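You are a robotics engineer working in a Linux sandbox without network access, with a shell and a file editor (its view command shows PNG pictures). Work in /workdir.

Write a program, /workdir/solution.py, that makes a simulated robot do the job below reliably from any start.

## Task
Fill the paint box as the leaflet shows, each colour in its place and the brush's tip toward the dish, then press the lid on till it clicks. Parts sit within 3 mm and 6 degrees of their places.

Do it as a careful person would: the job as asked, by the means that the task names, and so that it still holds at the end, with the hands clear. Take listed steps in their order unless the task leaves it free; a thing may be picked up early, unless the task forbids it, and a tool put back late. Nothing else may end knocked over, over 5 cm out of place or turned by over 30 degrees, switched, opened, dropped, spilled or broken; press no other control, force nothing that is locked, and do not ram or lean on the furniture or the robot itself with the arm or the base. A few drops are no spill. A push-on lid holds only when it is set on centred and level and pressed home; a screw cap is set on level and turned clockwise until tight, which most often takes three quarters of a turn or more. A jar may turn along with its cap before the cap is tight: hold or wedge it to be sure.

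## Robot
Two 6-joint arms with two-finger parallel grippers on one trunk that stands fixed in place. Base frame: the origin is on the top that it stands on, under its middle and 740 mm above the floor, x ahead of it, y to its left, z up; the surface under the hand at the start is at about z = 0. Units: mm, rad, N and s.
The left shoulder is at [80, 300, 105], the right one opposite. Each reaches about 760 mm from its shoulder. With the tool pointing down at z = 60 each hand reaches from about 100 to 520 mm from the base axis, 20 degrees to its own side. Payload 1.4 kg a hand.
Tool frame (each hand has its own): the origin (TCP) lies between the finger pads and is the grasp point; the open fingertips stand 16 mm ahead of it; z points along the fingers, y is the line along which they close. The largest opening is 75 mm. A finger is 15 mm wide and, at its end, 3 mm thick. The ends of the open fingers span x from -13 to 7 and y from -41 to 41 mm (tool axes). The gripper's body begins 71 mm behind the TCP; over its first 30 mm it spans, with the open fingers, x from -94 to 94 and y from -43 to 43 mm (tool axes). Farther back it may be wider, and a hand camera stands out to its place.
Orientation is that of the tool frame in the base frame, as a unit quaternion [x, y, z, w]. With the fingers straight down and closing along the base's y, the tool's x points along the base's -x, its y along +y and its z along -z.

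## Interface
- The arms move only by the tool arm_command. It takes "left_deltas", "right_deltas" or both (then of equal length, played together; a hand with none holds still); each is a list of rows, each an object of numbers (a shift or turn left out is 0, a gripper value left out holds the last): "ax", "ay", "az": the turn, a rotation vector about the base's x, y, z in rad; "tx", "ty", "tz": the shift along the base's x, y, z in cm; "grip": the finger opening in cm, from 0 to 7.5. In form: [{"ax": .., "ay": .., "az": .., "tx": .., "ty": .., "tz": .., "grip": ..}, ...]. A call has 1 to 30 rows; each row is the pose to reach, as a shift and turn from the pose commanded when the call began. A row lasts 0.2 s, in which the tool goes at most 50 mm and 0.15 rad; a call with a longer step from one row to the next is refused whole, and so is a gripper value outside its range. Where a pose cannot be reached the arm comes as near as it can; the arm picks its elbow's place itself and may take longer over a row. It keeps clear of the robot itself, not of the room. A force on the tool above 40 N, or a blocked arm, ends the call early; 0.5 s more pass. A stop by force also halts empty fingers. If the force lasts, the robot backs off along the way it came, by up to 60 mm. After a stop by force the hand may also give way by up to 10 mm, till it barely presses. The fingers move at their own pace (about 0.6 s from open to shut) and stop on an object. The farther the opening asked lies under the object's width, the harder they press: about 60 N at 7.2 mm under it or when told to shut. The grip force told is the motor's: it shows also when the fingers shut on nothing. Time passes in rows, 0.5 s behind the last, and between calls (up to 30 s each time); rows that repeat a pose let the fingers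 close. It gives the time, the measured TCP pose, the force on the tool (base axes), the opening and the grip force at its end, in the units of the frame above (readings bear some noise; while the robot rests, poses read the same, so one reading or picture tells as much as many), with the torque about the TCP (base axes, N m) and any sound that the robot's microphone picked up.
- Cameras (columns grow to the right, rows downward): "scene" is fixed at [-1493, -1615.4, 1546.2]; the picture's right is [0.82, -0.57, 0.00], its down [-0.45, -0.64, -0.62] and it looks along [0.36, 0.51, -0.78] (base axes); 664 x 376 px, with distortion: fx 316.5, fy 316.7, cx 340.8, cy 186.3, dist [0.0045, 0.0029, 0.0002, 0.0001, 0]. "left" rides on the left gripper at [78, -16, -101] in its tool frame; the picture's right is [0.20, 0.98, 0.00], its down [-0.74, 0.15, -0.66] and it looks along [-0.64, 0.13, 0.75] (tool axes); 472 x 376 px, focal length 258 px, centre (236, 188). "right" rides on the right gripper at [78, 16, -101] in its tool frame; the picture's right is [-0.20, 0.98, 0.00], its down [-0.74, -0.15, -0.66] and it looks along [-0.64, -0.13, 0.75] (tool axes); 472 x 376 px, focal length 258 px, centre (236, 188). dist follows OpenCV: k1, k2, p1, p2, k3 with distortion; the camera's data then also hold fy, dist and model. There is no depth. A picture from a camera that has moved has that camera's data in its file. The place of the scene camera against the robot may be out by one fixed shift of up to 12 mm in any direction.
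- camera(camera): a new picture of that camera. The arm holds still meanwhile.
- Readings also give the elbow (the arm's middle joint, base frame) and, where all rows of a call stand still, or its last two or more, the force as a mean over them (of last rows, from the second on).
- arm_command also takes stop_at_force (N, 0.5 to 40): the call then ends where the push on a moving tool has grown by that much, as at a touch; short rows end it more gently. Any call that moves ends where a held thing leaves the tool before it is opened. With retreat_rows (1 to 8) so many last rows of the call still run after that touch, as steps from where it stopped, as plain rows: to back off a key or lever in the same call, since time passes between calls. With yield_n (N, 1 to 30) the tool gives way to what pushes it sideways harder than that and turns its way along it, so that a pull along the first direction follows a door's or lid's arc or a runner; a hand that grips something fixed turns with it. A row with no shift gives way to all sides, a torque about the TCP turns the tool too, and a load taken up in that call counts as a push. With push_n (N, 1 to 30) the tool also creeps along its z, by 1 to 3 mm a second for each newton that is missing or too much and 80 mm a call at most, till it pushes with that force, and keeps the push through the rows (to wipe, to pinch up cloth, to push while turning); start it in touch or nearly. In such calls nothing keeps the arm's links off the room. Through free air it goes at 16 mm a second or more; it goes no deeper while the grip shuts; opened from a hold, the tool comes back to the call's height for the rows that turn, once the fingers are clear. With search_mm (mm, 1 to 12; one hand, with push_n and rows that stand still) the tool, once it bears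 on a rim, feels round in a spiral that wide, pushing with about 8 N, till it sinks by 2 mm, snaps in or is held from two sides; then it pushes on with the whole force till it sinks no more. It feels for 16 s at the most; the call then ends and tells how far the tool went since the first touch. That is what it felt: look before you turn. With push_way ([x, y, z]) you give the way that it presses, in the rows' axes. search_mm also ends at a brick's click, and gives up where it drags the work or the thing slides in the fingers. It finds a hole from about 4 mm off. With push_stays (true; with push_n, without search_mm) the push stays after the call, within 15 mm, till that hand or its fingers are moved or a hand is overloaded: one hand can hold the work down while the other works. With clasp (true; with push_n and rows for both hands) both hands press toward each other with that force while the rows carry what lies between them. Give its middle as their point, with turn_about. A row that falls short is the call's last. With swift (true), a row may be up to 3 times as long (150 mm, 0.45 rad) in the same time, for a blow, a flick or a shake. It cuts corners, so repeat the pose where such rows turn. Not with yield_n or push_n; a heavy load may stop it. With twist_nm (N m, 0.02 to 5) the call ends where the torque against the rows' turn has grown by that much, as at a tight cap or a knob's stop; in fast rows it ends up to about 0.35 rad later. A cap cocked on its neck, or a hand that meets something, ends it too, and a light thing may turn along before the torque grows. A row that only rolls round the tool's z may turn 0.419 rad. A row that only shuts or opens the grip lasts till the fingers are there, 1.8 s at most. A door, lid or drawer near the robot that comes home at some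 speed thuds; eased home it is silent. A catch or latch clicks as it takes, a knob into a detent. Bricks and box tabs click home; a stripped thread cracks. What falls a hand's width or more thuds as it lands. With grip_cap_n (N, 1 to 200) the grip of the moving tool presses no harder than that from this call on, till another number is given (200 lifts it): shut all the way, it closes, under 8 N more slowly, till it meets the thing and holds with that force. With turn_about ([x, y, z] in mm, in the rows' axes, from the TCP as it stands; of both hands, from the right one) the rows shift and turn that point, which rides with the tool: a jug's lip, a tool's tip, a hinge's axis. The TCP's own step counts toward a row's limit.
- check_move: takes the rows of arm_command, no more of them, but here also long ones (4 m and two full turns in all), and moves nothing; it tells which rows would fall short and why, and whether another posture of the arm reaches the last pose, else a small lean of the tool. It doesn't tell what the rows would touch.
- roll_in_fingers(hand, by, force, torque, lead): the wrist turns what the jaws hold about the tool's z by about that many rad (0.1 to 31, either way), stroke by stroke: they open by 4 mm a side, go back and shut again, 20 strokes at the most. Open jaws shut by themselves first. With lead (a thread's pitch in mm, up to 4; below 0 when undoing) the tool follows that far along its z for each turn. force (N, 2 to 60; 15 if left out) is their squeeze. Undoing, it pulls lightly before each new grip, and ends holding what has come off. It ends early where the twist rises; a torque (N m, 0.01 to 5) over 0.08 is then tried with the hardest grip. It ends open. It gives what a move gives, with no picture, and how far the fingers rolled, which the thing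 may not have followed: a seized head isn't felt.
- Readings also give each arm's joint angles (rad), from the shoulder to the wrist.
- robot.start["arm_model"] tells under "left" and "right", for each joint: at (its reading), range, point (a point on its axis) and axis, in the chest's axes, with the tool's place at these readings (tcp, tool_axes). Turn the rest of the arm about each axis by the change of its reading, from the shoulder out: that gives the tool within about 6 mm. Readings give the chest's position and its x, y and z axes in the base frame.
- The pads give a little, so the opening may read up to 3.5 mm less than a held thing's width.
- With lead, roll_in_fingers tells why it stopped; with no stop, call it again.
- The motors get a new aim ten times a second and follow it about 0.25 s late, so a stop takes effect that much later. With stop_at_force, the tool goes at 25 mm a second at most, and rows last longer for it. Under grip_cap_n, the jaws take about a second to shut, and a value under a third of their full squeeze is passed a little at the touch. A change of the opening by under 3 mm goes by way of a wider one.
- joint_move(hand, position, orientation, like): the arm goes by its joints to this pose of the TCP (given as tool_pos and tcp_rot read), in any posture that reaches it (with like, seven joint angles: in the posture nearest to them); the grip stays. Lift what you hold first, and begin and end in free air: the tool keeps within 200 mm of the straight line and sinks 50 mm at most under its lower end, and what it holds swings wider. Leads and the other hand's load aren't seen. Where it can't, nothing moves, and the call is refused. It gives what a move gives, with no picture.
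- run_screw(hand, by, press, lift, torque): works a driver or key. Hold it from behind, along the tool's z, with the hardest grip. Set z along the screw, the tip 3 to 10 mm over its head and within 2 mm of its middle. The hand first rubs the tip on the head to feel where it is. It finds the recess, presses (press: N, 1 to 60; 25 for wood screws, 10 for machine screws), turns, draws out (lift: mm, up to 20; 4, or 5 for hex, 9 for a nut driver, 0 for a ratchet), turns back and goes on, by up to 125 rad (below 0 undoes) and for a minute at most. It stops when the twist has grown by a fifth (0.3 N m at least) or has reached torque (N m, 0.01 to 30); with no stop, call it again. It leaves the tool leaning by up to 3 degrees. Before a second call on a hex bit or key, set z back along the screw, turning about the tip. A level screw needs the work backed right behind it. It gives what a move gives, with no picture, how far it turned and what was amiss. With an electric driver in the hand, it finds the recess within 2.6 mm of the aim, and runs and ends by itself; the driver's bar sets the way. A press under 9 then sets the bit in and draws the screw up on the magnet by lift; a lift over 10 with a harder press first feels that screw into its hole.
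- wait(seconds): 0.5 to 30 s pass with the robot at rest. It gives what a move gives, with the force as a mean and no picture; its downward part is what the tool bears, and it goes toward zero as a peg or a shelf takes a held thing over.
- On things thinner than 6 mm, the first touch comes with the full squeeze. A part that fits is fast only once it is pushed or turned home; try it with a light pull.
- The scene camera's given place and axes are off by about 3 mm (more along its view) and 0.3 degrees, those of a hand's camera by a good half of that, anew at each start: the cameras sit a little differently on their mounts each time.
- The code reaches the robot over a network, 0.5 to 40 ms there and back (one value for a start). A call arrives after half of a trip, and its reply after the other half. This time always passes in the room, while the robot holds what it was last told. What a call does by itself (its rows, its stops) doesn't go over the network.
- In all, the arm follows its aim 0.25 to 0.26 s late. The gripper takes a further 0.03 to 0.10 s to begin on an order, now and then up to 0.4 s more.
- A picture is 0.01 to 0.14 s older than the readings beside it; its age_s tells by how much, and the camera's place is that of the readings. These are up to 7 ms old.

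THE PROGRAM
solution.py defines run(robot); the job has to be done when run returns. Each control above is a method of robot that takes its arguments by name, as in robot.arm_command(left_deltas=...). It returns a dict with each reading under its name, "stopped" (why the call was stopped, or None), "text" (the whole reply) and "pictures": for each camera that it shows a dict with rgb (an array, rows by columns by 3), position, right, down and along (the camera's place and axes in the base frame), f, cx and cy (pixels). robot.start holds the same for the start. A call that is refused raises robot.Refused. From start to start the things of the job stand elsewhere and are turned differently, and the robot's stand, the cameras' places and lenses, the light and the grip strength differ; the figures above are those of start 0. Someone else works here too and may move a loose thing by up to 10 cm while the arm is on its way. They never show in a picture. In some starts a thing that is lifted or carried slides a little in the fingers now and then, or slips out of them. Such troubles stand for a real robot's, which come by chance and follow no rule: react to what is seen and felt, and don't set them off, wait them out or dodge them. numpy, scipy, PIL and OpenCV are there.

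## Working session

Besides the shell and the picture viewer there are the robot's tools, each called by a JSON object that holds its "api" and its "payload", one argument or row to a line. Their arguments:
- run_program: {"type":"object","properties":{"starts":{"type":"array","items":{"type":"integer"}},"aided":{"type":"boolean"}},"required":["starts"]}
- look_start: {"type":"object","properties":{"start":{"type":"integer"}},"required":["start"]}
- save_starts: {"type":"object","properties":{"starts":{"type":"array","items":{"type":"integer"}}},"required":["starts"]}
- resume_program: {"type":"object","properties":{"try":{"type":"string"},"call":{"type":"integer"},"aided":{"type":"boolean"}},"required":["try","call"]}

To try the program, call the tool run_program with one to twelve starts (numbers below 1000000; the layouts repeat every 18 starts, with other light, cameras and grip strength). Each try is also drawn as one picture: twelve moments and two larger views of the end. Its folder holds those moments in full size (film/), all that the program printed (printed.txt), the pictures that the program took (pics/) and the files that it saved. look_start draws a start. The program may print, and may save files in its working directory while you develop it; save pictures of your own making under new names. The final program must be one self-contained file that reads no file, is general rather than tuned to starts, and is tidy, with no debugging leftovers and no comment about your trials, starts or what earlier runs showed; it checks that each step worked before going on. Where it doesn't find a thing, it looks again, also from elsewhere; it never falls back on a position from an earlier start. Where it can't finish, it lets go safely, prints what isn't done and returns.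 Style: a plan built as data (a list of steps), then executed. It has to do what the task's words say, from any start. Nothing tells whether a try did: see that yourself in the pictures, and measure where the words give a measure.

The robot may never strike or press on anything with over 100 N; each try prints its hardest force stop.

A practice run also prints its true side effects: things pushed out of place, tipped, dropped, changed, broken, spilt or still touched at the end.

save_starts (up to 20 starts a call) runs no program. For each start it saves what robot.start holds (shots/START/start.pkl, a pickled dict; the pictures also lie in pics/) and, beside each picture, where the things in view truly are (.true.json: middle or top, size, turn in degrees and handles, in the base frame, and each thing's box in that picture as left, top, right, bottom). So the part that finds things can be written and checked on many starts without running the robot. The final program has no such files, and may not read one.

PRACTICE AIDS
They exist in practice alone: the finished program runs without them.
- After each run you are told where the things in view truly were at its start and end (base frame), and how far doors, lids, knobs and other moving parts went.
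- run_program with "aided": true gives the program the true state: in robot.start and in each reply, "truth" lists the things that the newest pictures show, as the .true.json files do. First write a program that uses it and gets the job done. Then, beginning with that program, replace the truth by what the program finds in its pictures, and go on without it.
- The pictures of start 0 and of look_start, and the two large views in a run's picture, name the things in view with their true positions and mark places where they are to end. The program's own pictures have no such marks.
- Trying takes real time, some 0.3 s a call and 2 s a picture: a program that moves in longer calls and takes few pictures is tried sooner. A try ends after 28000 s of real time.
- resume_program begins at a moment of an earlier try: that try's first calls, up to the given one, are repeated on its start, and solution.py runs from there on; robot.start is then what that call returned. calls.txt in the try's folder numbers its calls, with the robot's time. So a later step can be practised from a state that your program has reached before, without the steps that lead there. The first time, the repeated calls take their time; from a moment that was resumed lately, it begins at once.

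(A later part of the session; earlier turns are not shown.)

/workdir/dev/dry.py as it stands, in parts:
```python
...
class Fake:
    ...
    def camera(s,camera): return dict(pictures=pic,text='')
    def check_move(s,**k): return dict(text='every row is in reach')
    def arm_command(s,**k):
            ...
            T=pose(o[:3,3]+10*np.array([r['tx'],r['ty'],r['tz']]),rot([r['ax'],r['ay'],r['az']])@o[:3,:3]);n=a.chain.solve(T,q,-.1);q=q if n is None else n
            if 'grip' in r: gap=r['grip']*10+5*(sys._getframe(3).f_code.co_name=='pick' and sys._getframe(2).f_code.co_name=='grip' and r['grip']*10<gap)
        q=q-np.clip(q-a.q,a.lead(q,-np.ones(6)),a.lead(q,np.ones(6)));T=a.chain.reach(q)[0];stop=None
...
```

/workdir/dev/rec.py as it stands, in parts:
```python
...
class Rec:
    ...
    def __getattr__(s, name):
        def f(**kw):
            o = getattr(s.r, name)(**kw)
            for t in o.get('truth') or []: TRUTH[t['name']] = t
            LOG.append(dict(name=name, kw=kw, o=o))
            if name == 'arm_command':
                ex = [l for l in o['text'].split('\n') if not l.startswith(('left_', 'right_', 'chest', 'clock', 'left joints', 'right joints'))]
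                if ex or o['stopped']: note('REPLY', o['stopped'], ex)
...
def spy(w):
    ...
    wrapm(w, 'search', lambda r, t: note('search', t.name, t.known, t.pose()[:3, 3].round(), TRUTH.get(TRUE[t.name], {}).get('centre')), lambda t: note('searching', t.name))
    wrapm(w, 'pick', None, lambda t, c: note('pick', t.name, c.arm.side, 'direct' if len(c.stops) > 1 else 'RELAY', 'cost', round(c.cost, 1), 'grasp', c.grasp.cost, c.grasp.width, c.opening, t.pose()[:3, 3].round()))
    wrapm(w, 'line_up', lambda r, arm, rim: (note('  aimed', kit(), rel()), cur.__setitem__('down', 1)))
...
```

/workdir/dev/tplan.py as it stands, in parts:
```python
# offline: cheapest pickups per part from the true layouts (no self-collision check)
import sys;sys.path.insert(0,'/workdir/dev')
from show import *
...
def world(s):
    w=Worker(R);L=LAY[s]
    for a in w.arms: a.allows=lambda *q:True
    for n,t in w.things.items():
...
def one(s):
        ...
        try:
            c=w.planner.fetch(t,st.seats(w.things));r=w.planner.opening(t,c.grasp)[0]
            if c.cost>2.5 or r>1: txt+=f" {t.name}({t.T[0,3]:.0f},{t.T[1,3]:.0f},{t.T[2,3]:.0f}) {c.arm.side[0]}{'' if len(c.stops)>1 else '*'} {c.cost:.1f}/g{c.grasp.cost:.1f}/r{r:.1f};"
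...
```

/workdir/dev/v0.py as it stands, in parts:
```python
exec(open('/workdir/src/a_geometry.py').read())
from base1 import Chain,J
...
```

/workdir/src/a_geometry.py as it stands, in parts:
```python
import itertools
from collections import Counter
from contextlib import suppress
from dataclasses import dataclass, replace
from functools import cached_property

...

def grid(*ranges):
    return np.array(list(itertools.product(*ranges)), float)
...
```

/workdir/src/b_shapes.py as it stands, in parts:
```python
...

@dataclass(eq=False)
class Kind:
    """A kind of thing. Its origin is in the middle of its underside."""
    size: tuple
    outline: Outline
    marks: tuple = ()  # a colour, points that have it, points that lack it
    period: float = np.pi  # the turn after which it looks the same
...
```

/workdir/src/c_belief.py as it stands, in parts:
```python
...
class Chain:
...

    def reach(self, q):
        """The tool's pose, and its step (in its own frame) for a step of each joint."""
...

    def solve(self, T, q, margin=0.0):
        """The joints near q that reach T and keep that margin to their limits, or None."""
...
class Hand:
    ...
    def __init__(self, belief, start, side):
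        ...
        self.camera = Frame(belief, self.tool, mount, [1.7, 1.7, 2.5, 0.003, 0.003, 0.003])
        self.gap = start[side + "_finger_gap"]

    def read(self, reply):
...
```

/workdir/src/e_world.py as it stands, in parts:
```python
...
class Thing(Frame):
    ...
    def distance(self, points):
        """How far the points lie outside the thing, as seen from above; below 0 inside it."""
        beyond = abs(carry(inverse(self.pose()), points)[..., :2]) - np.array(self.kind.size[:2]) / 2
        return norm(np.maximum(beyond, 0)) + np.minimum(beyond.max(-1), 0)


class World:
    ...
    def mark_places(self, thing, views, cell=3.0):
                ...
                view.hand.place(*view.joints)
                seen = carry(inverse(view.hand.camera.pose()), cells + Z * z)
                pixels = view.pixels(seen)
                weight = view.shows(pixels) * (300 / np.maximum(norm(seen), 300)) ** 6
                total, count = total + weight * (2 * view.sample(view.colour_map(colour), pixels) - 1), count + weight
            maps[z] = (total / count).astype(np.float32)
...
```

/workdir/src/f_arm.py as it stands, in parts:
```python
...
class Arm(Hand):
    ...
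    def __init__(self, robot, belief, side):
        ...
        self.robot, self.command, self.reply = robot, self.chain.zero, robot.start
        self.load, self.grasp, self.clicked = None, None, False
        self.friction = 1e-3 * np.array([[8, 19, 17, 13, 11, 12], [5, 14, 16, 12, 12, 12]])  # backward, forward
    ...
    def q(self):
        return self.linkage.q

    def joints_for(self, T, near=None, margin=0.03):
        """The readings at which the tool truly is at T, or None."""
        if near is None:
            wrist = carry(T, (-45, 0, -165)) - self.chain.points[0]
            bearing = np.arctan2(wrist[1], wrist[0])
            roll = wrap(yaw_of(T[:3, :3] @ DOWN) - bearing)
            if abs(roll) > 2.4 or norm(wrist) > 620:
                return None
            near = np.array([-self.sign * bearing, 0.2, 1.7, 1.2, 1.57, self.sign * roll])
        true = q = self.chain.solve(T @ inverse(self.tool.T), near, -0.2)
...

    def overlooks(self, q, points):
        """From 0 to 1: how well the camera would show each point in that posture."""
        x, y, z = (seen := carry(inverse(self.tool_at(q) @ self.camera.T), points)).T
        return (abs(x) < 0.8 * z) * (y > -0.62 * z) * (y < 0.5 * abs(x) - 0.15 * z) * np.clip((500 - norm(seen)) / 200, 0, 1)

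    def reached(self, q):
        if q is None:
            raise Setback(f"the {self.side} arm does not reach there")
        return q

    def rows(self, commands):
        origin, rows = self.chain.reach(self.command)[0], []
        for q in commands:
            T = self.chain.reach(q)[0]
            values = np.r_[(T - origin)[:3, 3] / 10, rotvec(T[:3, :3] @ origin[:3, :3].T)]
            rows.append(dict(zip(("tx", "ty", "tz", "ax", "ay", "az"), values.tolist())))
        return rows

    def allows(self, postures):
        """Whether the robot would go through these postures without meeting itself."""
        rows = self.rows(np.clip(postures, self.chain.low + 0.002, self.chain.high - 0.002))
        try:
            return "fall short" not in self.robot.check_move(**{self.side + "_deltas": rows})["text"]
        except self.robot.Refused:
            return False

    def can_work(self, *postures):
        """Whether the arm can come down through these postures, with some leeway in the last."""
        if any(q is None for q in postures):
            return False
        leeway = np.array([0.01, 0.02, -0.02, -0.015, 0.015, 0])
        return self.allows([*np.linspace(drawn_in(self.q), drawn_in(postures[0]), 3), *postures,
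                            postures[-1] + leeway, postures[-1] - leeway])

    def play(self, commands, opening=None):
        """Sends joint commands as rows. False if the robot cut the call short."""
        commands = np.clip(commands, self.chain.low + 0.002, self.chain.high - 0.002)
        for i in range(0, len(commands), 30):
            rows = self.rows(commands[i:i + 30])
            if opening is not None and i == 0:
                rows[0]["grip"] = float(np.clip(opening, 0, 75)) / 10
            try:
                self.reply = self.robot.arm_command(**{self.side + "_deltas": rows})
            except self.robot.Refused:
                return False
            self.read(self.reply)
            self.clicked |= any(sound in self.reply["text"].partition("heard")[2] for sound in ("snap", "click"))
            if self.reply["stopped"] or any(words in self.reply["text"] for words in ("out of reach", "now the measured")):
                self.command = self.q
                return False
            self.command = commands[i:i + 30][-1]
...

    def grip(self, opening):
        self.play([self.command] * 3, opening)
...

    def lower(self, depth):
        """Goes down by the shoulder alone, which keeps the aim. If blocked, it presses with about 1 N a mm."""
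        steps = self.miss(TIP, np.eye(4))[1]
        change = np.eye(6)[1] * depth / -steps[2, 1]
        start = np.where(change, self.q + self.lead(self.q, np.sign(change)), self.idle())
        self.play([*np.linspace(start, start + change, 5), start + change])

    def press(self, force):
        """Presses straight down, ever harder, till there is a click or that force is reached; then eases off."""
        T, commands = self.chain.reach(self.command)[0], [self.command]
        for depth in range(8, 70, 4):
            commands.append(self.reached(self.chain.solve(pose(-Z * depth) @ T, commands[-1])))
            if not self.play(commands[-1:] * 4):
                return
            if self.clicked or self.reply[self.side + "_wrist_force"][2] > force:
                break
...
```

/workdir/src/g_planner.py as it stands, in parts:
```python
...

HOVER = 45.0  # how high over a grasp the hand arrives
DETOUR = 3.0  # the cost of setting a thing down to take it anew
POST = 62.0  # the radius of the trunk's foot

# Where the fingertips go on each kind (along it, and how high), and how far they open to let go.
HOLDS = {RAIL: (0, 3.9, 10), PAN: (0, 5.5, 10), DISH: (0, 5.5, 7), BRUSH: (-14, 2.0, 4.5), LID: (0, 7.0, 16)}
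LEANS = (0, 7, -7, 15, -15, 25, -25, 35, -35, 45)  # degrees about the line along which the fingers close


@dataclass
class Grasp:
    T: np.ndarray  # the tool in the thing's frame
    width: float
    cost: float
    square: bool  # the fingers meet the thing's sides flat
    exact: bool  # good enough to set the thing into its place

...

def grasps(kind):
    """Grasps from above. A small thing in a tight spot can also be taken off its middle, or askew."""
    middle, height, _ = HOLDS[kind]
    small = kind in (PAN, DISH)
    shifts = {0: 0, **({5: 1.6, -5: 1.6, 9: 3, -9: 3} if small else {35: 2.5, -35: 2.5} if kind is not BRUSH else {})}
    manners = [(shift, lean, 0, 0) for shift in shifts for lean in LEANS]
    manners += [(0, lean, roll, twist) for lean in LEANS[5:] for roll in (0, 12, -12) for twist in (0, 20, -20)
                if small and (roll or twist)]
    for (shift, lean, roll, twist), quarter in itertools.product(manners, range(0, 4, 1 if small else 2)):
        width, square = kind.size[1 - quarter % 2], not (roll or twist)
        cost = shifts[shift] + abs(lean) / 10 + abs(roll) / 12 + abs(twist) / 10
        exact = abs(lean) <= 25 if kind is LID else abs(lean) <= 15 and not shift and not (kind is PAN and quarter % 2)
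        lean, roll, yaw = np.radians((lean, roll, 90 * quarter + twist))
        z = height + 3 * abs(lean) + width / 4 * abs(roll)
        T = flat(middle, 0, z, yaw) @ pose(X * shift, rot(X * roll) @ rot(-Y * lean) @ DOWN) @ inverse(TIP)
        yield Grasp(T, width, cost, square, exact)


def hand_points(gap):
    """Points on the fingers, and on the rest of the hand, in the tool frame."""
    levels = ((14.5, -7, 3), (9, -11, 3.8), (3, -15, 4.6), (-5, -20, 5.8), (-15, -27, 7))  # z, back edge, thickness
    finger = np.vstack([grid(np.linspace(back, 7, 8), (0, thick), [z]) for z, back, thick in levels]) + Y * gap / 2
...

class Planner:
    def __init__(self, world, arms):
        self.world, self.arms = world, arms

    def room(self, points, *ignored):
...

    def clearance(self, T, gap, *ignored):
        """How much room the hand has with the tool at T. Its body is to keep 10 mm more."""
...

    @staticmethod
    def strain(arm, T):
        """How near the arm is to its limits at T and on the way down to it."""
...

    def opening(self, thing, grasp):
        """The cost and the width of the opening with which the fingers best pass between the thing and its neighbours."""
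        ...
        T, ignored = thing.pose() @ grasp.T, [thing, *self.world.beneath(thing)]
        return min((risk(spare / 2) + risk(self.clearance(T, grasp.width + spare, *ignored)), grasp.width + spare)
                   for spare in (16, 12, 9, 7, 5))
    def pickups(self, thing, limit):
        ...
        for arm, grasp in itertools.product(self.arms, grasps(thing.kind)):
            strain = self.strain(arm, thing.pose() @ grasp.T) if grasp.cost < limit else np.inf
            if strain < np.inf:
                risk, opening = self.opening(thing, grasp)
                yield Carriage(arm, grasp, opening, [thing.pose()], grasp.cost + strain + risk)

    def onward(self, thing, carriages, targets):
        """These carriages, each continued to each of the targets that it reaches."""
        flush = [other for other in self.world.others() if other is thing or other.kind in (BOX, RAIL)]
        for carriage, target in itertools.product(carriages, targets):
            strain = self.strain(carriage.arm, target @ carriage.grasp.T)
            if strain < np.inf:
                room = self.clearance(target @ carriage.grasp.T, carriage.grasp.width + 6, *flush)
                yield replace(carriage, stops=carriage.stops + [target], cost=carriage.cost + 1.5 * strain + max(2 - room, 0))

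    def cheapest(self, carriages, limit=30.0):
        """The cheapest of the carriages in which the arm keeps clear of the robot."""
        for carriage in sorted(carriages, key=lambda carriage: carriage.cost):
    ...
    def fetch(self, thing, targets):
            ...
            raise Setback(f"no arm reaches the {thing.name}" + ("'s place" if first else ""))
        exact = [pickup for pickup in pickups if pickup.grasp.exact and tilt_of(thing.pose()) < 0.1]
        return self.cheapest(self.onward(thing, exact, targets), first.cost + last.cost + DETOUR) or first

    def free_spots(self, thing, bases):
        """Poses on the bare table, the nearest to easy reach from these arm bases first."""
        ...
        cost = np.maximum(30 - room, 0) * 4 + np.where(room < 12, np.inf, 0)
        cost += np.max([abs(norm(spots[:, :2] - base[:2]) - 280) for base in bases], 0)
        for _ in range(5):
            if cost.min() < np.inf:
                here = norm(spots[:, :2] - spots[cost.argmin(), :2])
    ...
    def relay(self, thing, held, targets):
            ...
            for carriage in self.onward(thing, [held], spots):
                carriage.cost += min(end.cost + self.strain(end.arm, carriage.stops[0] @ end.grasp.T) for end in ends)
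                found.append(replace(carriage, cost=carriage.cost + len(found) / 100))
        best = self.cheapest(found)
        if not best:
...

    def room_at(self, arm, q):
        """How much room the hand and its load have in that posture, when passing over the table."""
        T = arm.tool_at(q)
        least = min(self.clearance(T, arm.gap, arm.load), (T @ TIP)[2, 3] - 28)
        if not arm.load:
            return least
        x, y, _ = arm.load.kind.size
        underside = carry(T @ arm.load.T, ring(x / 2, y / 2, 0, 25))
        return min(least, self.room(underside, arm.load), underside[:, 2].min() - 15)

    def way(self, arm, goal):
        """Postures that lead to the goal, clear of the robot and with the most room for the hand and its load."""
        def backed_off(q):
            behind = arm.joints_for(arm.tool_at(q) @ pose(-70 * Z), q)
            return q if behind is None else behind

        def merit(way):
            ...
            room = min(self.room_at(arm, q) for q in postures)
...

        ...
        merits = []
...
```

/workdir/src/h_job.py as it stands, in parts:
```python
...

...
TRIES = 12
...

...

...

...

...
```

```bash
cd /workdir && cat > /tmp/e.py <<'E'
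import sys;sys.path.insert(0,'/workdir/dev')
from ed import *
# ---- chain
cut('c_belief.py','    def reach(self, q):','    def solve(','''    def links(self, q):
        """The tool's pose, and each joint's axis and a point on it."""
        T, axes, points = np.eye(4), np.empty((6, 3)), np.empty((6, 3))
        for i, (axis, point) in enumerate(zip(self.axes, self.points)):
            axes[i], points[i] = T[:3, :3] @ axis, carry(T, point)
            R = rot(axis * (q[i] - self.zero[i]))
            T = T @ pose(point - R @ point, R)
        return T @ self.tool, axes, points

    def reach(self, q):
        """The tool's pose, and its step (in its own frame) for a step of each joint."""
        T, axes, points = self.links(q)
        return T, np.c_[np.cross(axes, T[:3, 3] - points) @ T[:3, :3], axes @ T[:3, :3]].T

''')
sub('c_belief.py','''        self.gap = start[side + "_finger_gap"]
''','''        self.gap, self.load = start[side + "_finger_gap"], None
''')
# ---- arm
sub('f_arm.py','self.load, self.grasp, self.clicked = None, None, False','self.grasp, self.clicked = None, False')
sub('f_arm.py','''        return self.linkage.q

''','''        return self.linkage.q

    @property
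    def bearing(self):
        """The force with which the tool bears on what is under it."""
        return self.reply[self.side + "_wrist_force"][2]

''')
sub('f_arm.py','''            bearing = np.arctan2(wrist[1], wrist[0])
            roll = wrap(yaw_of(T[:3, :3] @ DOWN) - bearing)''','''            turn = np.arctan2(wrist[1], wrist[0])
            roll = wrap(yaw_of(T[:3, :3] @ DOWN) - turn)''')
sub('f_arm.py','-self.sign * bearing,','-self.sign * turn,')
sub('f_arm.py','self.reply[self.side + "_wrist_force"][2] > force','self.bearing > force')
cut('f_arm.py','    def overlooks(','    def reached(','''    def overlooks(self, q, points):
        """From 0 to 1: how well the camera would show each point in that posture."""
        x, y, z = (seen := carry(inverse(self.tool_at(q) @ self.camera.T), points)).T
        shown, camera = (abs(x) < 0.8 * z) & (y > -0.62 * z) & (y < 0.5 * abs(x) - 0.15 * z), self.camera.pose()
        if self.load:
            shown &= ~self.load.hides(camera[:3, 3], carry(camera, seen))
        return shown * np.clip((500 - norm(seen)) / 200, 0, 1)

    def distance(self, q, points):
        """The least distance of these points from the arm's stand, shoulder and upper arm in that posture."""
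        base, shoulder, elbow = self.chain.links(q)[2][:3]
        return min(off_line(points, base * (1, 1, 0), base).min() - 40, norm(points - shoulder).min() - 50,
                   off_line(points, shoulder, elbow).min() - 42)

''')
cut('f_arm.py','    def rows(self, commands):','    def grip(','''    def rows(self, commands):
        origin, turn, rows = self.chain.reach(self.command)[0], 0 * Z, []
        for q in commands:
            T = self.chain.reach(q)[0]
            short = rotvec(T[:3, :3] @ origin[:3, :3].T)
            turn = min(short, short - 2 * np.pi * unit(short), key=lambda vector: norm(vector - turn))
            rows.append(dict(zip(("tx", "ty", "tz", "ax", "ay", "az"), np.r_[(T - origin)[:3, 3] / 10, turn].tolist())))
        return rows

    def hindrance(self, postures):
        """What the robot has against going through these postures; empty if nothing."""
        rows = self.rows(np.clip(postures, self.chain.low + 0.002, self.chain.high - 0.002))
        try:
            return self.robot.check_move(**{self.side + "_deltas": rows})["text"].partition("fall short")[2]
        except self.robot.Refused as refusal:
            return str(refusal)

    def can_work(self, *postures):
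        """Whether the arm can come down through these postures, once the other arm is out of the way."""
        if any(q is None for q in postures):
            return False
        way = [*np.linspace(drawn_in(self.q), drawn_in(postures[0]), 6), *postures]
        hindrance = self.hindrance(way)
        return not hindrance or "other arm" in hindrance

    def play(self, commands, opening=None):
        """Sends joint commands as rows. False if the robot cut the call short."""
        commands = np.clip(commands, self.chain.low + 0.002, self.chain.high - 0.002)
        for i in range(0, len(commands), 30):
            rows = self.rows(commands[i:i + 30])
            if opening is not None and i == 0:
                rows[0]["grip"] = float(np.clip(opening, 0, 75)) / 10
            try:
                self.reply = self.robot.arm_command(**{self.side + "_deltas": rows})
            except self.robot.Refused:
                return False
            self.read(self.reply)
            self.clicked |= any(sound in self.reply["text"].partition("heard")[2] for sound in ("snap", "click"))
            if self.reply["stopped"] or any(words in self.reply["text"] for words in ("out of reach", "now the measured")):
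                self.hold_here()
                return False
            self.command = commands[i:i + 30][-1]
        return True

    def hold_here(self):
        """Makes the present posture the commanded one, from which the next rows count."""
        T, self.command = self.chain.reach(self.q)[0], self.q
        if "now the measured" not in self.reply["text"]:
            with suppress(self.robot.Refused):
                self.robot.joint_move(hand=self.side, position=T[:3, 3].tolist(), like=np.insert(self.q, 2, 0).tolist(),
                                      orientation=Rotation.from_matrix(T[:3, :3]).as_quat().tolist())

''')
cut('f_arm.py','    def lower(self, depth):','    def press(','''    def lower(self, depth):
        """Goes down by the shoulder alone, which keeps the aim: that far, or till the tool bears on something."""
        down = np.eye(6)[1] / -self.miss(TIP, np.eye(4))[1][2, 1]
        before, free = self.q, self.bearing
        start = np.where(down, self.q + self.lead(self.q, np.sign(down * depth)), self.idle())
        commands = np.linspace(start, start + down * depth, 5)
        for _ in range(3):
            went = self.play([*commands, commands[-1]])
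            left = depth - (self.q - before)[1] / down[1]
            if not went or left < 1 or self.bearing - free > 4:
                break
            commands = [self.command + down * min(left, 3)] * 2

''')
sub('a_geometry.py','def grid(','''def off_line(points, a, b):
    """How far the points lie from the line between a and b."""
    return norm(points - a - np.outer(np.clip((points - a) @ unit(b - a), 0, norm(b - a)), unit(b - a)))


def off_block(points, half):
    """How far the points lie outside a block round the origin with these half sides; below 0 inside it."""
    beyond = abs(points) - half
    return norm(np.maximum(beyond, 0)) + np.minimum(beyond.max(-1), 0)


def grid(''')
sub('e_world.py','''        beyond = abs(carry(inverse(self.pose()), points)[..., :2]) - np.array(self.kind.size[:2]) / 2
        return norm(np.maximum(beyond, 0)) + np.minimum(beyond.max(-1), 0)
''','''        return off_block(carry(inverse(self.pose()), points)[..., :2], np.divide(self.kind.size[:2], 2))
''')
sub('e_world.py','''                seen = carry(inverse(view.hand.camera.pose()), cells + Z * z)
                pixels = view.pixels(seen)
                weight = view.shows(pixels) * (300 / np.maximum(norm(seen), 300)) ** 6
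''','''                camera, load = view.hand.camera.pose(), view.hand.load
                seen = carry(inverse(camera), cells + Z * z)
                pixels = view.pixels(seen)
                weight = view.shows(pixels) * (300 / np.maximum(norm(seen), 300)) ** 6
                if load:
                    weight *= ~load.hides(camera[:3, 3], cells + Z * z)
''')
# ---- planner
sub('h_job.py','PARK = np.array([-0.6, -0.3, 2.0, 1.4, 1.57, 0.0])\n','')
sub('g_planner.py','HOVER = 45.0','PARK = np.array([-0.6, -0.3, 2.0, 1.4, 1.57, 0.0])  # the posture of the arm that is not at work\nHOVER = 45.0')
cut('g_planner.py','def hand_points(gap):','class Planner','''@cache
def hand_points(sign, gap):
    """Points on the fingers, and on the rest of the left (1) or right (-1) hand, in the tool frame."""
    levels = ((14.5, -7, 3), (9, -11, 3.8), (3, -15, 4.6), (-5, -20, 5.8), (-15, -27, 7))  # z, back edge, thickness
    finger = np.vstack([grid(np.linspace(back, 7, 8), (0, thick), [z]) for z, back, thick in levels]) + Y * gap / 2
    slides = grid((-60, -25, 4), (-gap / 2 - 23, 0, gap / 2 + 23), (-50, -75))
    camera = grid((58, 93), (-32, -19, -6), (-100, -121)) * (1, sign, 1)
    return np.r_[finger, finger * (1, -1, 1)], np.r_[slides, grid((-94, -45), (-45, 0, 45), (-71, -130, -200)), camera]


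''')
cut('g_planner.py','    def clearance(','    def opening(','''    def clearance(self, arm, T, gap, *ignored):
        """How much room the hand has among the things with the tool at T. Its body is to keep 12 mm more."""
        fingertips, body = (carry(T, points) for points in hand_points(arm.sign, round(gap)))
        return min(self.room(fingertips, *ignored), self.room(body, *ignored) - 12, body[:, 2].min() - 12)

    def elbow_room(self, arm, q, gap):
        """How much room the hand has from the arms, both truly and as the robot's own guard reckons it."""
        points = np.vstack(hand_points(arm.sign, round(gap)))
        reckoned, true = carry(arm.chain.links(q)[0], points), carry(arm.tool_at(q), points)
        return min(min(off_block(reckoned - other.chain.points[0] * (1, 1, 0), GUARD).min(),
                       other.distance(q if other is arm else PARK, np.r_[reckoned, true])) for other in self.arms)

    def strain(self, arm, T, gap):
        """How near the arm is to its limits at T and on the way down to it."""
        low = arm.joints_for(T, margin=0.1)
        high = None if low is None else arm.joints_for(raised(T, 12), low, 0.04)
        room = 0 if high is None else self.elbow_room(arm, high, gap)
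        if room < 4:
            return np.inf
        spare = np.minimum(low - arm.chain.low, arm.chain.high - low).min()
        return 12 * max(0.25 - spare, 0) + 3 * max(0.8 - low[2], 0) + max(30 - room, 0) ** 2 / 70

    def hover(self, arm, T, height=HOVER):
        """The joints over the tool pose T, or None. Far out the hand has to lean for that, close in to back away."""
        tip = (T @ TIP)[:3, 3]
        out = unit((tip - arm.chain.points[0]) * (1, 1, 0))
        for shift in np.linspace(0, max(height - 9, 0), 5):
            tools = (pose(tip + Z * height + out * shift, rot(np.cross(out, Z) * lean) @ T[:3, :3]) @ inverse(TIP)
                     for lean in np.arange(0, 0.8, 0.05))
            q = next((q for q in map(arm.joints_for, tools) if q is not None), None)
            if q is None or norm(tip - arm.chain.points[0]) > 300 or self.elbow_room(arm, q, 45) > 18:
                break
        return q

''')
sub('g_planner.py','POST = 62.0  # the radius of the trunk\'s foot','POST = 62.0  # the radius of the trunk\'s foot\nGUARD = 37, 102, 71  # the half sides of the block round an arm\'s stand out of which the robot keeps the hands')
sub('g_planner.py','def opening(self, thing, grasp):','def opening(self, arm, thing, grasp):')
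sub('g_planner.py','self.clearance(T, grasp.width + spare','self.clearance(arm, T, grasp.width + spare')
sub('g_planner.py','self.strain(arm, thing.pose() @ grasp.T) if','self.strain(arm, thing.pose() @ grasp.T, grasp.width + 14) if')
sub('g_planner.py','self.opening(thing, grasp)','self.opening(arm, thing, grasp)')
sub('h_job.py','self.planner.opening(thing, grasp)','self.planner.opening(arm, thing, grasp)')
cut('g_planner.py','        for carriage, target in itertools.product(carriages, targets):','    def cheapest(','''        for carriage, target in itertools.product(carriages, targets):
            T, gap = target @ carriage.grasp.T, carriage.grasp.width + 6
            strain = self.strain(carriage.arm, T, gap)
            if strain < np.inf:
                cost = carriage.cost + 1.5 * strain + max(2 - self.clearance(carriage.arm, T, gap, *flush), 0)
                yield replace(carriage, stops=carriage.stops + [target], cost=cost)

''')
sub('g_planner.py','''        exact = [pickup for pickup in pickups if pickup.grasp.exact and tilt_of(thing.pose()) < 0.1]
''','''        level = tilt_of(thing.pose()) < 0.1 and (thing.kind not in SMALL or thing.pose()[2, 3] < 6.5)
        exact = [pickup for pickup in pickups if pickup.grasp.exact and level]
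''')
sub('g_planner.py','    small = kind in (PAN, DISH)\n','    small = kind in SMALL\n')
sub('g_planner.py','LEANS = (','SMALL = PAN, DISH\nLEANS = (')
sub('g_planner.py','''                carriage.cost += min(end.cost + self.strain(end.arm, carriage.stops[0] @ end.grasp.T) for end in ends)
                found.append(replace(carriage, cost=carriage.cost + len(found) / 100))
''','''                spot = carriage.stops[0]
                carriage.cost += min(end.cost + self.strain(end.arm, spot @ end.grasp.T, end.grasp.width + 14) for end in ends)
                found.append(replace(carriage, cost=carriage.cost + len(found) / 100))
''')
sub('g_planner.py','''        cost += np.max([abs(norm(spots[:, :2] - base[:2]) - 280) for base in bases], 0)
''','''        cost += np.max([abs(norm(spots[:, :2] - base[:2]) - 280) for base in bases], 0)
        cost += norm(spots[:, :2] - thing.pose()[:2, 3]) / 8
''')
cut('g_planner.py','    def room_at(',None,'''    def room_at(self, arm, q):
        """How much room the hand and its load have in that posture, when passing over the table."""
        T = arm.tool_at(q)
        least = min(self.clearance(arm, T, arm.gap, arm.load), (T @ TIP)[2, 3] - 28, self.elbow_room(arm, q, arm.gap) - 4)
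        if not arm.load:
            return least
        x, y, z = arm.load.kind.size
        underside = carry(T @ arm.load.T, ring(x / 2, y / 2, 0, 25))
        return min(least, self.room(underside, arm.load), underside[:, 2].min() - 15,
                   *(other.distance(q if other is arm else PARK, underside + Z * z) - 8 for other in self.arms))

    def way(self, arm, goal):
        """Postures that lead to the goal, clear of the robot and with the most room for the hand and its load."""
        def backed_off(q):
            T = arm.tool_at(q)
            out = unit((T[:3, 3] - arm.chain.points[0]) * (1, 1, 0))
            behind = arm.joints_for(pose(70 * out + 15 * Z) @ T, q)
            return q if behind is None else behind

        def postures(way):
            return [q for a, b in zip([arm.q] + way, way) for q in np.linspace(a, b, int(abs(b - a).max() / 0.12) + 3)[1:]]

        here, there = drawn_in(arm.q), drawn_in(goal)
        ahead = [np.r_[0, here[1:]], np.r_[0, there[1:]]]
        middles = [[], [(here + there) / 2], [here, there], [here, *ahead, there]]
        ways = [[*middle, goal] for middle in middles] + [[backed_off(arm.q), *middle, backed_off(goal), goal] for middle in middles]
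        enough, merits = min(self.room_at(arm, arm.q) - 1, self.room_at(arm, goal) - 1, 10), []
        for way in ways:
            passed = postures(way)
            room = min(self.room_at(arm, q) for q in passed) - 1000 * bool(arm.hindrance(passed[::len(passed) // 30 + 1]))
            if room > enough:
                return way
            merits.append(room - len(merits) / 2)
        return ways[np.argmax(merits)]
''')
sub('a_geometry.py','from functools import cached_property','from functools import cache, cached_property')
E
python3 /tmp/e.py && sed -i 's/a.allows=lambda \*q:True/a.hindrance=lambda *q:""/; s/w.planner.opening(t,c.grasp)/w.planner.opening(c.arm,t,c.grasp)/' dev/tplan.py && python3 dev/build.py && time python3 dev/tplan.py
```

```text
1706 lines
0 box [194. 157.] 171: yellow(135,308,0) l* 10.3/g4.5/r0.0; black(565,306,0) l* 3.5/g1.5/r2.0; *
1 box [262. 144.] -83: ?yellow
2 box [234. 186.] 6: red(135,258,0) l* 4.4/g3.5/r0.1; * blue(129,323,0) l* 8.5/g5.5/r0.0;
3 box [241. 189.] 85: pink(145,316,0) l* 6.4/g5.5/r0.0; * *
4 box [254.  74.] -90: * green(301,-92,4) r* 4.3/g0.0/r4.3;
5 box [294. 145.] -90: * red(162,211,0) l 2.6/g1.5/r0.0; *
6 box [294. 145.] -90: ?yellow ?blue
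7 box [192. 187.] -177: * teal(589,383,0) l* 3.8/g3.5/r0.3; [no arm reaches the dish's place]
8 box [320. 125.] -88: *
9 box [204. 119.] -35: black(215,422,0) l 1.2/g0.0/r1.2;
10 box [199. 104.] -89: * teal(91,183,0) l* 9.5/g2.5/r0.6;
11 box [200.  37.] 161:
12 box [244. 245.] -90: * green(467,-19,0) l 2.6/g1.5/r0.0; * dish(132,239,0) l* 4.7/g4.5/r0.0;
13 box [254. 160.] -75: red(381,429,0) l* 3.0/g1.6/r1.4; blue(376,389,0) l 1.2/g0.0/r1.2; dish(556,-85,0) r* 3.5/g2.5/r0.0;
14 box [290.  30.] -89: yellow(478,202,0) l 2.7/g1.5/r1.2; orange(362,-230,0) r 4.1/g0.7/r3.3; black(362,214,0) l* 3.2/g1.6/r1.6;
15 box [310. 226.] -88: *
16 box [307.  52.] -87: brush(457,259,9) l 2.5/g0.0/r0.0;
17 box [294. 145.] -90: *
real	1m6.036s
user	2m9.542s
sys	0m0.093s
```

```bash
cd /workdir && cat > /tmp/t.py <<'E'
import sys;sys.path.insert(0,'/workdir/dev')
from tplan import *
def one(c):
    s,n,xy=c;w=world(s);t=w.things[n];P=w.planner;out=[]
    if xy: t.T=flat(*xy)
    for a in w.arms:
      for quarter in range(4):
        for lean in (0,15,-15,25,-25,-35,35,45,55):
          for roll in (0,12,-12,22,-22):
            for twist in (0,20,-20):
                width=t.kind.size[1-quarter%2];l,r,y=np.radians((lean,roll,90*quarter+twist));z=5.5+3*abs(l)+width/4*abs(r)
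                T=t.T@flat(0,0,z,y)@pose(axes=rot(X*r)@rot(-Y*l)@DOWN)@inverse(TIP)
                q=a.joints_for(T,margin=.1)
                q=q if q is None else a.joints_for(raised(T,12),q,.04)
                if q is None: continue
                c=P.clearance(a,T,width+10,t)
                if c>0: out.append((round(P.elbow_room(a,q,width+14)),a.side[0],lean,roll,twist))
    txt=f'{s} {n} {t.T[:2,3]}'
    for k in (0,12,22):
        for tw in (0,20): txt+=f' |{k},{tw}:'+str(max([o for o in out if abs(o[3])==k and abs(o[4])==tw],default=None))
    return txt
print('\n'.join(pmap(one,[(0,'yellow',0),(2,'red',0),(2,'blue',0),(3,'pink',0),(10,'teal',0),(12,'dish',0),(2,'brown',(101,-192,0,.3)),(2,'brown',(101,-192,0,.8)),(2,'brown',(112,-230,0,.1)),(2,'brown',(112,-230,0,.8)),(2,'brown',(120,-300,0,0))])))
E
python3 /tmp/t.py | tr -d "'"
```

```text
0 yellow [135. 308.] |0,0:(6, l, -35, 0, 0) |0,20:(17, l, -35, 0, -20) |12,0:(8, l, -35, 12, 0) |12,20:(11, l, -25, 12, -20) |22,0:(7, l, -25, 22, 0) |22,20:(17, l, -25, -22, -20)
2 red [135. 258.] |0,0:(8, l, -35, 0, 0) |0,20:(19, l, -35, 0, 20) |12,0:(23, l, -25, 12, 0) |12,20:(29, l, -35, 12, 20) |22,0:(29, l, -25, 22, 0) |22,20:(29, l, -25, 22, 20)
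2 blue [129. 323.] |0,0:(-8, l, -35, 0, 0) |0,20:(1, l, -35, 0, 20) |12,0:(1, l, -25, 12, 0) |12,20:(16, l, -25, 12, 20) |22,0:(19, l, -25, 22, 0) |22,20:(17, l, -25, 22, 20)
3 pink [145. 316.] |0,0:(0, l, -35, 0, 0) |0,20:(14, l, -35, 0, -20) |12,0:(2, l, -25, 12, 0) |12,20:(27, l, -35, 12, 20) |22,0:(18, l, -25, 22, 0) |22,20:(35, l, -25, 22, 20)
10 teal [ 91. 183.] |0,0:(9, l, -25, 0, 0) |0,20:(8, r, 45, 0, 20) |12,0:(10, l, -35, -12, 0) |12,20:(8, r, 45, 12, 20) |22,0:(10, r, 45, 22, 0) |22,20:(8, r, 45, 22, 20)
12 dish [132. 239.] |0,0:(16, l, -35, 0, 0) |0,20:(27, l, -35, 0, 20) |12,0:(21, l, -15, 12, 0) |12,20:(26, l, -25, 12, 20) |22,0:(22, l, -25, 22, 0) |22,20:(27, l, -25, 22, 20)
2 brown [ 101. -192.] |0,0:(3, r, -35, 0, 0) |0,20:(9, r, 0, 0, 20) |12,0:(3, r, -25, 12, 0) |12,20:(9, r, -25, 12, 20) |22,0:(2, r, 0, 22, 0) |22,20:(8, r, -25, -22, 20)
2 brown [ 101. -192.] |0,0:(11, r, -15, 0, 0) |0,20:(8, r, -35, 0, 20) |12,0:(12, l, 45, -12, 0) |12,20:(8, r, -35, -12, 20) |22,0:(10, r, -25, -22, 0) |22,20:(7, r, -15, -22, 20)
2 brown [ 112. -230.] |0,0:(7, r, -25, 0, 0) |0,20:(5, r, -35, 0, -20) |12,0:(7, r, -15, -12, 0) |12,20:(5, r, -35, 12, -20) |22,0:(7, r, -15, -22, 0) |22,20:(5, r, -25, -22, -20)
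2 brown [ 112. -230.] |0,0:(-3, r, -35, 0, 0) |0,20:(2, r, -25, 0, 20) |12,0:(-1, r, -25, -12, 0) |12,20:(3, r, -35, 12, 20) |22,0:(0, r, 35, 22, 0) |22,20:(3, r, -25, -22, 20)
2 brown [ 120. -300.] |0,0:(-15, r, -35, 0, 0) |0,20:(-2, r, -35, 0, 20) |12,0:(-8, r, -25, -12, 0) |12,20:(11, r, -35, -12, -20) |22,0:(11, r, -25, -22, 0) |22,20:(10, r, -25, -22, -20)
```

```bash
cd /workdir && cat > /tmp/e.py <<'E'
import sys;sys.path.insert(0,'/workdir/dev')
from ed import *
sub('g_planner.py','HOLDS = {RAIL: (0, 3.9, 10), PAN: (0, 5.5, 10), DISH: (0, 5.5, 7), BRUSH: (-14, 2.0, 4.5), LID: (0, 7.0, 16)}',
 'HOLDS = {RAIL: (0, 4.4, 10), PAN: (0, 5.9, 10), DISH: (0, 5.9, 7), BRUSH: (-14, 2.0, 4.5), LID: (0, 7.0, 16),\n         BOX: (0, 2.0, 14)}')
sub('g_planner.py','''@dataclass
class Grasp:
    T: np.ndarray  # the tool in the thing's frame
    width: float
''','''@dataclass(eq=False)
class Grasp:
    T: np.ndarray  # the tool in the thing's frame
    width: float  # between the shut fingers
    span: float  # between the open fingers
''')
sub('g_planner.py',"    square: bool  # the fingers meet the thing's sides flat\n",'')
cut('g_planner.py','def grasps(kind):','@cache\ndef hand_points','''@cache
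def grasps(kind):
    """Grasps from above. A small thing in a tight spot can also be taken off its middle, or askew."""
    middle, height, _ = HOLDS[kind]
    small, found = kind in SMALL, []
    shifts = {0: 0, **({5: 1.6, -5: 1.6, 9: 3, -9: 3} if small else {35: 2.5, -35: 2.5} if kind is not BRUSH else {})}
    manners = [(shift, lean, 0, 0) for shift in shifts for lean in LEANS]
    manners += [(0, lean, roll, twist) for lean in LEANS[5:] for roll in (0, 12, -12, 22, -22) for twist in (0, 20, -20)
                if small and (roll or twist)]
    for (shift, lean, roll, twist), quarter in itertools.product(manners, range(0, 4, 1 if small else 2)):
        length, width = kind.size[quarter % 2], kind.size[1 - quarter % 2]
        cost = shifts[shift] + abs(lean) / 10 + (roll / 12) ** 2 + abs(twist) / 12
        exact = abs(lean) <= 25 if kind is LID else abs(lean) <= 15 and not shift and not (kind is PAN and quarter % 2)
        lean, roll, twist = np.radians((lean, roll, twist))
        z = height + 3 * abs(lean) + width / 5 * abs(roll)
        T = flat(middle, 0, z, quarter * np.pi / 2 + twist) @ pose(X * shift, rot(X * roll) @ rot(-Y * lean) @ DOWN)
        found.append(Grasp(T @ inverse(TIP), width, width + 0.8 * length * abs(twist) + 6 * abs(roll), cost, exact))
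    return found


''')
sub('g_planner.py','''        self.world, self.arms = world, arms
''','''        self.world, self.arms, self.failures = world, arms, Counter()
''')
sub('g_planner.py','''        room = 0 if high is None else self.elbow_room(arm, high, gap)
        if room < 4:
''','''        room = -np.inf if high is None else self.elbow_room(arm, high, gap)
        if room < -3:
''')
sub('g_planner.py','''self.clearance(arm, T, grasp.width + spare, *ignored)), grasp.width + spare)''','''self.clearance(arm, T, grasp.span + spare, *ignored)), grasp.span + spare)''')
sub('g_planner.py','''grasp.T, grasp.width + 14) if''','''grasp.T, grasp.span + 14) if''')
sub('g_planner.py','''                yield Carriage(arm, grasp, opening, [thing.pose()], grasp.cost + strain + risk)
''','''                cost = grasp.cost + strain + risk + self.failures[thing, arm, grasp] * (1 + strain / 2)
                yield Carriage(arm, grasp, opening, [thing.pose()], cost)
''')
sub('g_planner.py','if other is thing or other.kind in (BOX, RAIL)]','if other.within(thing) or other.kind in (BOX, RAIL)]')
sub('g_planner.py','''    def free_spots(''','''    def slide(self, box, home, thing, targets):
        """A carriage that leaves the box near its home and makes the targets in it much easier to reach, or None."""
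        def effort(T):
            ending = self.cheapest(self.endings(thing, [T @ inverse(box.pose()) @ target for target in targets]))
            return ending.cost if ending else 30.0

        def free(T):
            points = carry(T, ring(*np.divide(BOX.size[:2], 2), 0, 10))
            stands = min(off_block(points - arm.chain.points[0] * (1, 1, 0), GUARD).min() for arm in self.arms)
            return min(stands, self.room(points, *(other for other in self.world.others() if other.within(box)))) > 4

        now = effort(box.pose())
        if now < 2 * DETOUR:
            return None
        places = [home @ flat(far * np.cos(way), far * np.sin(way), 0, yaw)
                  for far, way, yaw in grid((18, 34), np.arange(8) * np.pi / 4, (0, 0.15, -0.15))]
        efforts = sorted(((effort(T), T) for T in filter(free, places)), key=lambda pair: pair[0])
        better = [T for cost, T in efforts[:3] if cost < now - DETOUR]
        return self.cheapest(self.onward(box, list(self.pickups(box, 30.0)), better))

    def free_spots(''')
sub('f_arm.py','''        way = [*np.linspace(drawn_in(self.q), drawn_in(postures[0]), 6), *postures]
        hindrance = self.hindrance(way)
''','''        leeway = np.array([0, 0.015, 0.012, 0.008, 0, 0])
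        hindrance = self.hindrance([*np.linspace(drawn_in(self.q), drawn_in(postures[0]), 6), *postures, postures[-1] + leeway])
''')
# ---- worker
sub('h_job.py','DITHERS = np.array([(0, 0, 0), (0, 0, 0), (0.6, 0, 0), (-0.6, 0, 0), (0, 0.6, 0), (0, -0.6, 0)])',
 'DITHERS = 0, 0.8, -0.8, 0  # shifts of the aim along the line of sight, in which the eye is least sure')
sub('h_job.py','''self.world.things["box"], []
''','''self.world.things["box"], []
        self.home = None  # where the box was found
        self.allowances = defaultdict(lambda: 0 * Z)  # corrections of the aim, from where a part came to lie
''')
sub('a_geometry.py','import Counter','import Counter, defaultdict')
sub('h_job.py','''yaw_of(brush.T)), brush.known
''','''yaw_of(brush.T)), brush.known
        self.home = self.box.pose()
''')
sub('h_job.py','''for askew in (False, True)):
                    return
''','''for askew in (False, True)):
                    self.home = thing.pose() if thing is self.box else self.home
                    return
''')
cut('h_job.py','    def pick(self, thing, carriage):','    @staticmethod\n    def take_over','''    def seize(self, thing, carriage):
        arm, grasp = carriage.arm, carriage.grasp

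        def over(height):
            return arm.reached(self.planner.hover(arm, thing.pose() @ grasp.T, height))

        self.planner.failures[thing, arm, grasp] += 1
        self.travel(arm, over(HOVER), carriage.opening)
        self.confirm(arm, thing)
        risk, opening = self.planner.opening(arm, thing, grasp)
        if risk + self.planner.strain(arm, thing.pose() @ grasp.T, opening) > 1.3 * carriage.cost + 2:
            raise Setback(f"there is too little room beside the {thing.name}")
        arm.move([over(18)], opening if abs(opening - arm.gap) > 1 else None, pace=15)
        self.confirm(arm, thing)
        arm.move([over(9), over(0.5)], pace=6)
        arm.trim(TIP, thing.pose() @ grasp.T @ TIP, across=0.8, height=0.7)
        self.look(arm)
        arm.grip(grasp.width - 6)
        if not grasp.width - 4.5 < arm.gap < grasp.span + 1.5:
            arm.grip(max(opening, arm.gap + 5))
            thing.known = False
            raise Setback(f"the {thing.name} is not between the fingers")
        self.planner.failures.clear()
        self.take_over(arm, thing, grasp)

''')
sub('h_job.py','''        arm.lower(5)
        self.release(arm)
        self.world.lay(thing, *thing.T[:2, 3], yaw_of(thing.T), askew=False)
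        self.confirm(arm, thing)
''','''        arm.lower(5)
        self.leave(arm)

    def make_reachable(self, step):
        """Slides the box a little if the part's place in it is hard to reach."""
        carriage = self.planner.slide(self.box, self.home, self.things[step.part], step.seats(self.things))
        if carriage:
            self.seize(self.box, carriage)
            try:
                carriage.arm.glide(raised(carriage.stops[1] @ inverse(self.box.T), 1), pace=4)
            finally:
                self.leave(carriage.arm)
''')
sub('h_job.py','''    def set_aside(''','''    def leave(self, arm):
        """Lets go of a load that stands on the table."""
        thing = arm.load
        self.release(arm)
        self.world.lay(thing, *thing.T[:2, 3], yaw_of(thing.T), askew=False)
        self.confirm(arm, thing)

    def set_aside(''')
sub('h_job.py','above=2.2, across','above=3.4, across')
cut('h_job.py','    def insert(self, arm, step, target):','    def over_box(','''    def approach(self, arm, over):
        """Brings the load close over its place, which over(height) gives, and sights the box on the way."""
        def posture(height, aside=0):
            return self.planner.hover(arm, over(0) @ inverse(arm.load.T) @ pose(Y * aside * arm.sign), height)

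        def room(aside):
            return -np.inf if posture(28, aside) is None else min(self.planner.room_at(arm, posture(28, aside)), 5)

        covering = arm.load.kind is LID  # it hides what is under it, so the box is sighted from beside
        aside = max((55, -70, 40, -55), key=room) if covering else 0
        self.travel(arm, posture(HOVER, aside))
        self.confirm(arm, self.box)
        arm.move([arm.reached(posture(28 if covering else 20, aside))], pace=15)
        self.confirm(arm, self.box)
        if covering:
            arm.move([arm.reached(posture(28))], pace=10)
        arm.glide(over(9) @ inverse(arm.load.T), pace=5)

    def insert(self, arm, step, target):
        """Lowers the load into its place. A small part that lands on the rim is lifted and aimed anew."""
        part, holder = arm.load, self.things[step.holder]
        seat, heights = inverse(holder.pose()) @ target, []

        def over(height):
            return holder.pose() @ pose(Z * height + self.allowances[step]) @ seat

        def height():
            return (inverse(over(0)) @ part.pose())[2, 3]

        self.approach(arm, over)
        for dither in DITHERS if part.kind in SMALL else DITHERS[:1]:
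            if heights:
                arm.lower(height() - step.depth - 2)
            shift = pose(dither * arm.tool.pose()[:3, 0] * (1, 1, 0))
            self.line_up(arm, lambda: shift @ over(step.depth - 1.2))
            arm.lower(height() + 1.5)
            arm.tool.loosen((0.2, 0.2, 0.1, 0.001, 0.001, 0.002))
            self.box.loosen((0.4, 0.4, 0, 0, 0, 0.003))
            part.loosen((0.1, 0.1, 0.1, 0.005, 0.01, 0.005))
            self.look(arm)
            heights.append(height())
            if heights[-1] < max(1.3, min(max(heights), step.depth) - 2):
                return
        if heights[-1] > step.depth + 1:
            arm.grasp = replace(arm.grasp, exact=part.kind is LID)
            raise Setback(f"the {part.name} does not go into its place")

    def inspect(self, arm, step):
        """Looks at a part from where the hand is and from the side. If it lies in its seat, it is the holder's."""
        part, holder = self.things[step.part], self.things[step.holder]
        part.assume(holder, flat(*step.seat), part.play(1.5))
        self.look(arm)
        side = self.planner.above(arm, part.pose(), (np.pi / 2, -np.pi / 2), 60)
        if side is not None:
            self.travel(arm, side)
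        part.known = part in self.look(arm)
        if self.lift_of(step) > 2.2:
            downhill = part.T[:3, 2] * part.kind.size + step.seat - part.T[:3, 3]
            self.allowances[step] = self.allowances[step] / 2 + 0.6 * unit(downhill * (1, 1, 0))
            part.attach(None)
            raise Setback(f"the {part.name} does not lie flat in its place")
        part.assume(holder, flat(*part.T[:2, 3], step.seat[2], yaw_of(part.T)), part.play(0.3))

''')
cut('h_job.py','''        for _ in range(3):
            seats = step.seats''','''        raise Setback(f"no hand gets''','''        for _ in range(4):
            if arm := next((arm for arm in self.arms if arm.load), None):
                holds = [Carriage(arm, arm.grasp, 0, [], 0)] * (arm.grasp.exact and arm.load is part)
                if carriage := self.planner.cheapest(self.planner.onward(part, holds, step.seats(self.things)), 2 * DETOUR):
                    return arm, carriage.stops[0]
            else:
                self.make_reachable(step)
                carriage = self.planner.fetch(part, step.seats(self.things))
                arm = carriage.arm
                self.seize(part, carriage)
                self.rise(arm)
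                if len(carriage.stops) > 1:
                    return arm, carriage.stops[1]
            self.set_aside(arm, step.seats(self.things))
''')
E
python3 /tmp/e.py && python3 - <<'E'
s=open('/workdir/dev/rec.py').read()
s=s.replace("wrapm(w, 'pick'","wrapm(w, 'seize'").replace("'grasp', c.grasp.cost,","'grasp', round(c.grasp.cost, 1),")
s=s.replace("            o = getattr(s.r, name)(**kw)\n","            try: o = getattr(s.r, name)(**kw)\n            except s.Refused as e: note('REFUSED', name, e); raise\n")
s=s.replace("'left joints', 'right joints'","'left joints', 'right joints', 'stops so far'")
open('/workdir/dev/rec.py','w').write(s)
s=open('/workdir/dev/dry.py').read()
s=s.replace("co_name=='pick'","co_name=='seize'").replace("    def check_move(","    def joint_move(s,**k): pass\n    def check_move(")
open('/workdir/dev/dry.py','w').write(s)
E
python3 dev/build.py && time python3 dev/dry.py 0 7
```

```text
1772 lines
The paint box is filled and its lid has clicked shut.
0 273 calls 27 s
The paint box is filled and its lid has clicked shut.
7 272 calls 28 s
real	0m28.151s
user	0m54.223s
sys	0m0.535s
```

```bash
cd /workdir && cat > dev/tfind.py <<'E'
# tfind.py run name idx... : rediscover a thing in single logged pictures, starting from a wrong place
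import sys;sys.path.insert(0,'/workdir/dev')
from show import *
d=load(sys.argv[1]);n=sys.argv[2]
def one(a):
    i,s,W,v=restore(d,int(a)-1);t=W.things[n];T0=t.pose().copy()
    v.hand.load=s.get('load') and W.things[s['load']]
    if n=='box':
        for o in W.others(t,v.hand.load):
            if t.distance(o.pose()[:3,3])<0: o.attach(t);o.loosen(np.array([.3,.3,.3,.003,.003,.003]),0.)
    t.T=flat(40,-30)@t.T;t.known=False
    ok=any(W.discover(t,[v],k) for k in(False,True));e=offset(T0,t.pose())
    return f"{i+1} {s.get('load')} {ok}"+(f" {e[:3].round(1)} {np.degrees(e[5]):.1f}" if ok else '')
print('; '.join(pmap(one,sys.argv[3:])))
E
python3 dev/tfind.py 017_start4 box 105 147 307 513 602 699 744 827 877 948 952 953 976 978 1232 1238 1246
```

```text
105 None True [-19.1  12.4   1. ] -0.1; 147 None False; 307 None True [-7.7  6.9  1. ] 0.0; 513 None True [3.5 1.9 0.9] -0.8; 602 None True [-1.1 -0.2  0.8] -0.8; 699 None True [17.1  6.1  1. ] -0.1; 744 None True [16.2  6.1  0.9] -0.1; 827 None True [0.  0.5 0.9] -0.6; 877 None True [-8.8  6.7  0.9] -0.6; 948 None False; 952 None False; 953 None False; 976 lid False; 978 lid False; 1232 lid False; 1238 lid False; 1246 lid False
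```

```bash
cd /workdir && cat > /tmp/t.py <<'E'
import sys;sys.path.insert(0,'/workdir/dev')
from show import *
d=load('017_start4');ims=[]
for a in (105,307,952,1232):
    i,s,W,v=restore(d,a-1);t=W.things['box'];T0=t.pose().copy();v.hand.load=s.get('load') and W.things[s['load']]
    for o in W.others(t,v.hand.load):
        if t.distance(o.pose()[:3,3])<0: o.attach(t);o.loosen(np.array([.3,.3,.3,.003,.003,.003]),0.)
    t.known=False
    for p in W.mark_places(t,[v]):
        W.lay(t,*p,False);f=W.match(v,t);print(a,offset(T0,t.pose())[[0,1,5]],f and (round(f.share,2),round(f.extent,2),offset(T0,v.hand.camera.pose()@f.T)))
    ims+=[canvas(v,1)[::-1,::-1],np.dstack([v.colour_map('brown')*255]*3).astype(np.uint8)[::-1,::-1]]
cv2.imwrite('/tmp/a.png',montage(ims[::2]+ims[1::2],4,['']*8))
E
python3 /tmp/t.py | sed 's/np.float64//g;s/array//g'
```

```text
105 [0.41 0.89 0.01] ((1.0), (0.67), ([-1.61,  1.15,  0.46, -0.01, -0.  ,  0.  ]))
105 [ 0.41  0.89 -3.13] ((0.54), (0.68), ([12.37,  1.68, -0.95,  0.01, -0.  , -3.14]))
105 [-59.59   1.19   0.01] ((0.34), (0.73), ([-57.16,   1.46,  -0.49,  -0.  ,   0.  ,   0.  ]))
105 [-59.59   1.19  -3.13] ((0.51), (0.73), ([-62.22,   1.42,  -0.26,   0.  ,  -0.01,  -3.14]))
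307 [-0.44  2.58 -0.  ] ((0.98), (0.59), ([-1.37,  1.21,  0.44, -0.  , -0.  ,  0.  ]))
307 [-0.44  2.58  3.14] ((0.48), (0.7), ([-1.17,  1.25,  0.47, -0.  , -0.01, -3.14]))
307 [-57.48   0.53  -0.  ] ((0.35), (0.74), ([-39.16,   1.36,   0.02,   0.  ,  -0.  ,   0.  ]))
307 [-57.48   0.53   3.14] ((0.44), (0.71), ([-58.03,   0.93,   1.36,  -0.01,  -0.01,  -3.14]))
952 [-2.89  0.56 -0.01] ((1.0), (0.34), ([-1.71,  1.15,  0.3 , -0.  ,  0.  ,  0.  ]))
952 [-2.89  0.56  3.13] ((0.96), (0.32), ([-1.52,  1.28,  0.01,  0.  ,  0.01,  3.14]))
952 [-35.87   1.43  -0.01] ((0.64), (0.35), ([-34.23,   1.38,  -0.25,  -0.  ,   0.  ,   0.  ]))
952 [-35.87   1.43   3.13] ((0.81), (0.32), ([-34.32,   1.31,   0.02,   0.  ,   0.01,   3.14]))
1232 [  2.19 -32.59  -0.19] ((0.99), (0.17), ([  2.31, -31.93,   0.29,   0.01,   0.  ,  -0.2 ]))
1232 [  2.19 -32.59   2.95] ((0.83), (0.25), ([  2.26, -31.94,   0.05,   0.  ,  -0.01,   2.94]))
1232 [-24.64 -25.87  -0.19] ((1.0), (0.14), ([-24.77, -26.44,   0.35,   0.01,   0.  ,  -0.2 ]))
1232 [-24.64 -25.87   2.95] ((0.99), (0.2), ([-27.33, -25.93,   0.11,   0.  ,  -0.01,   2.94]))
```

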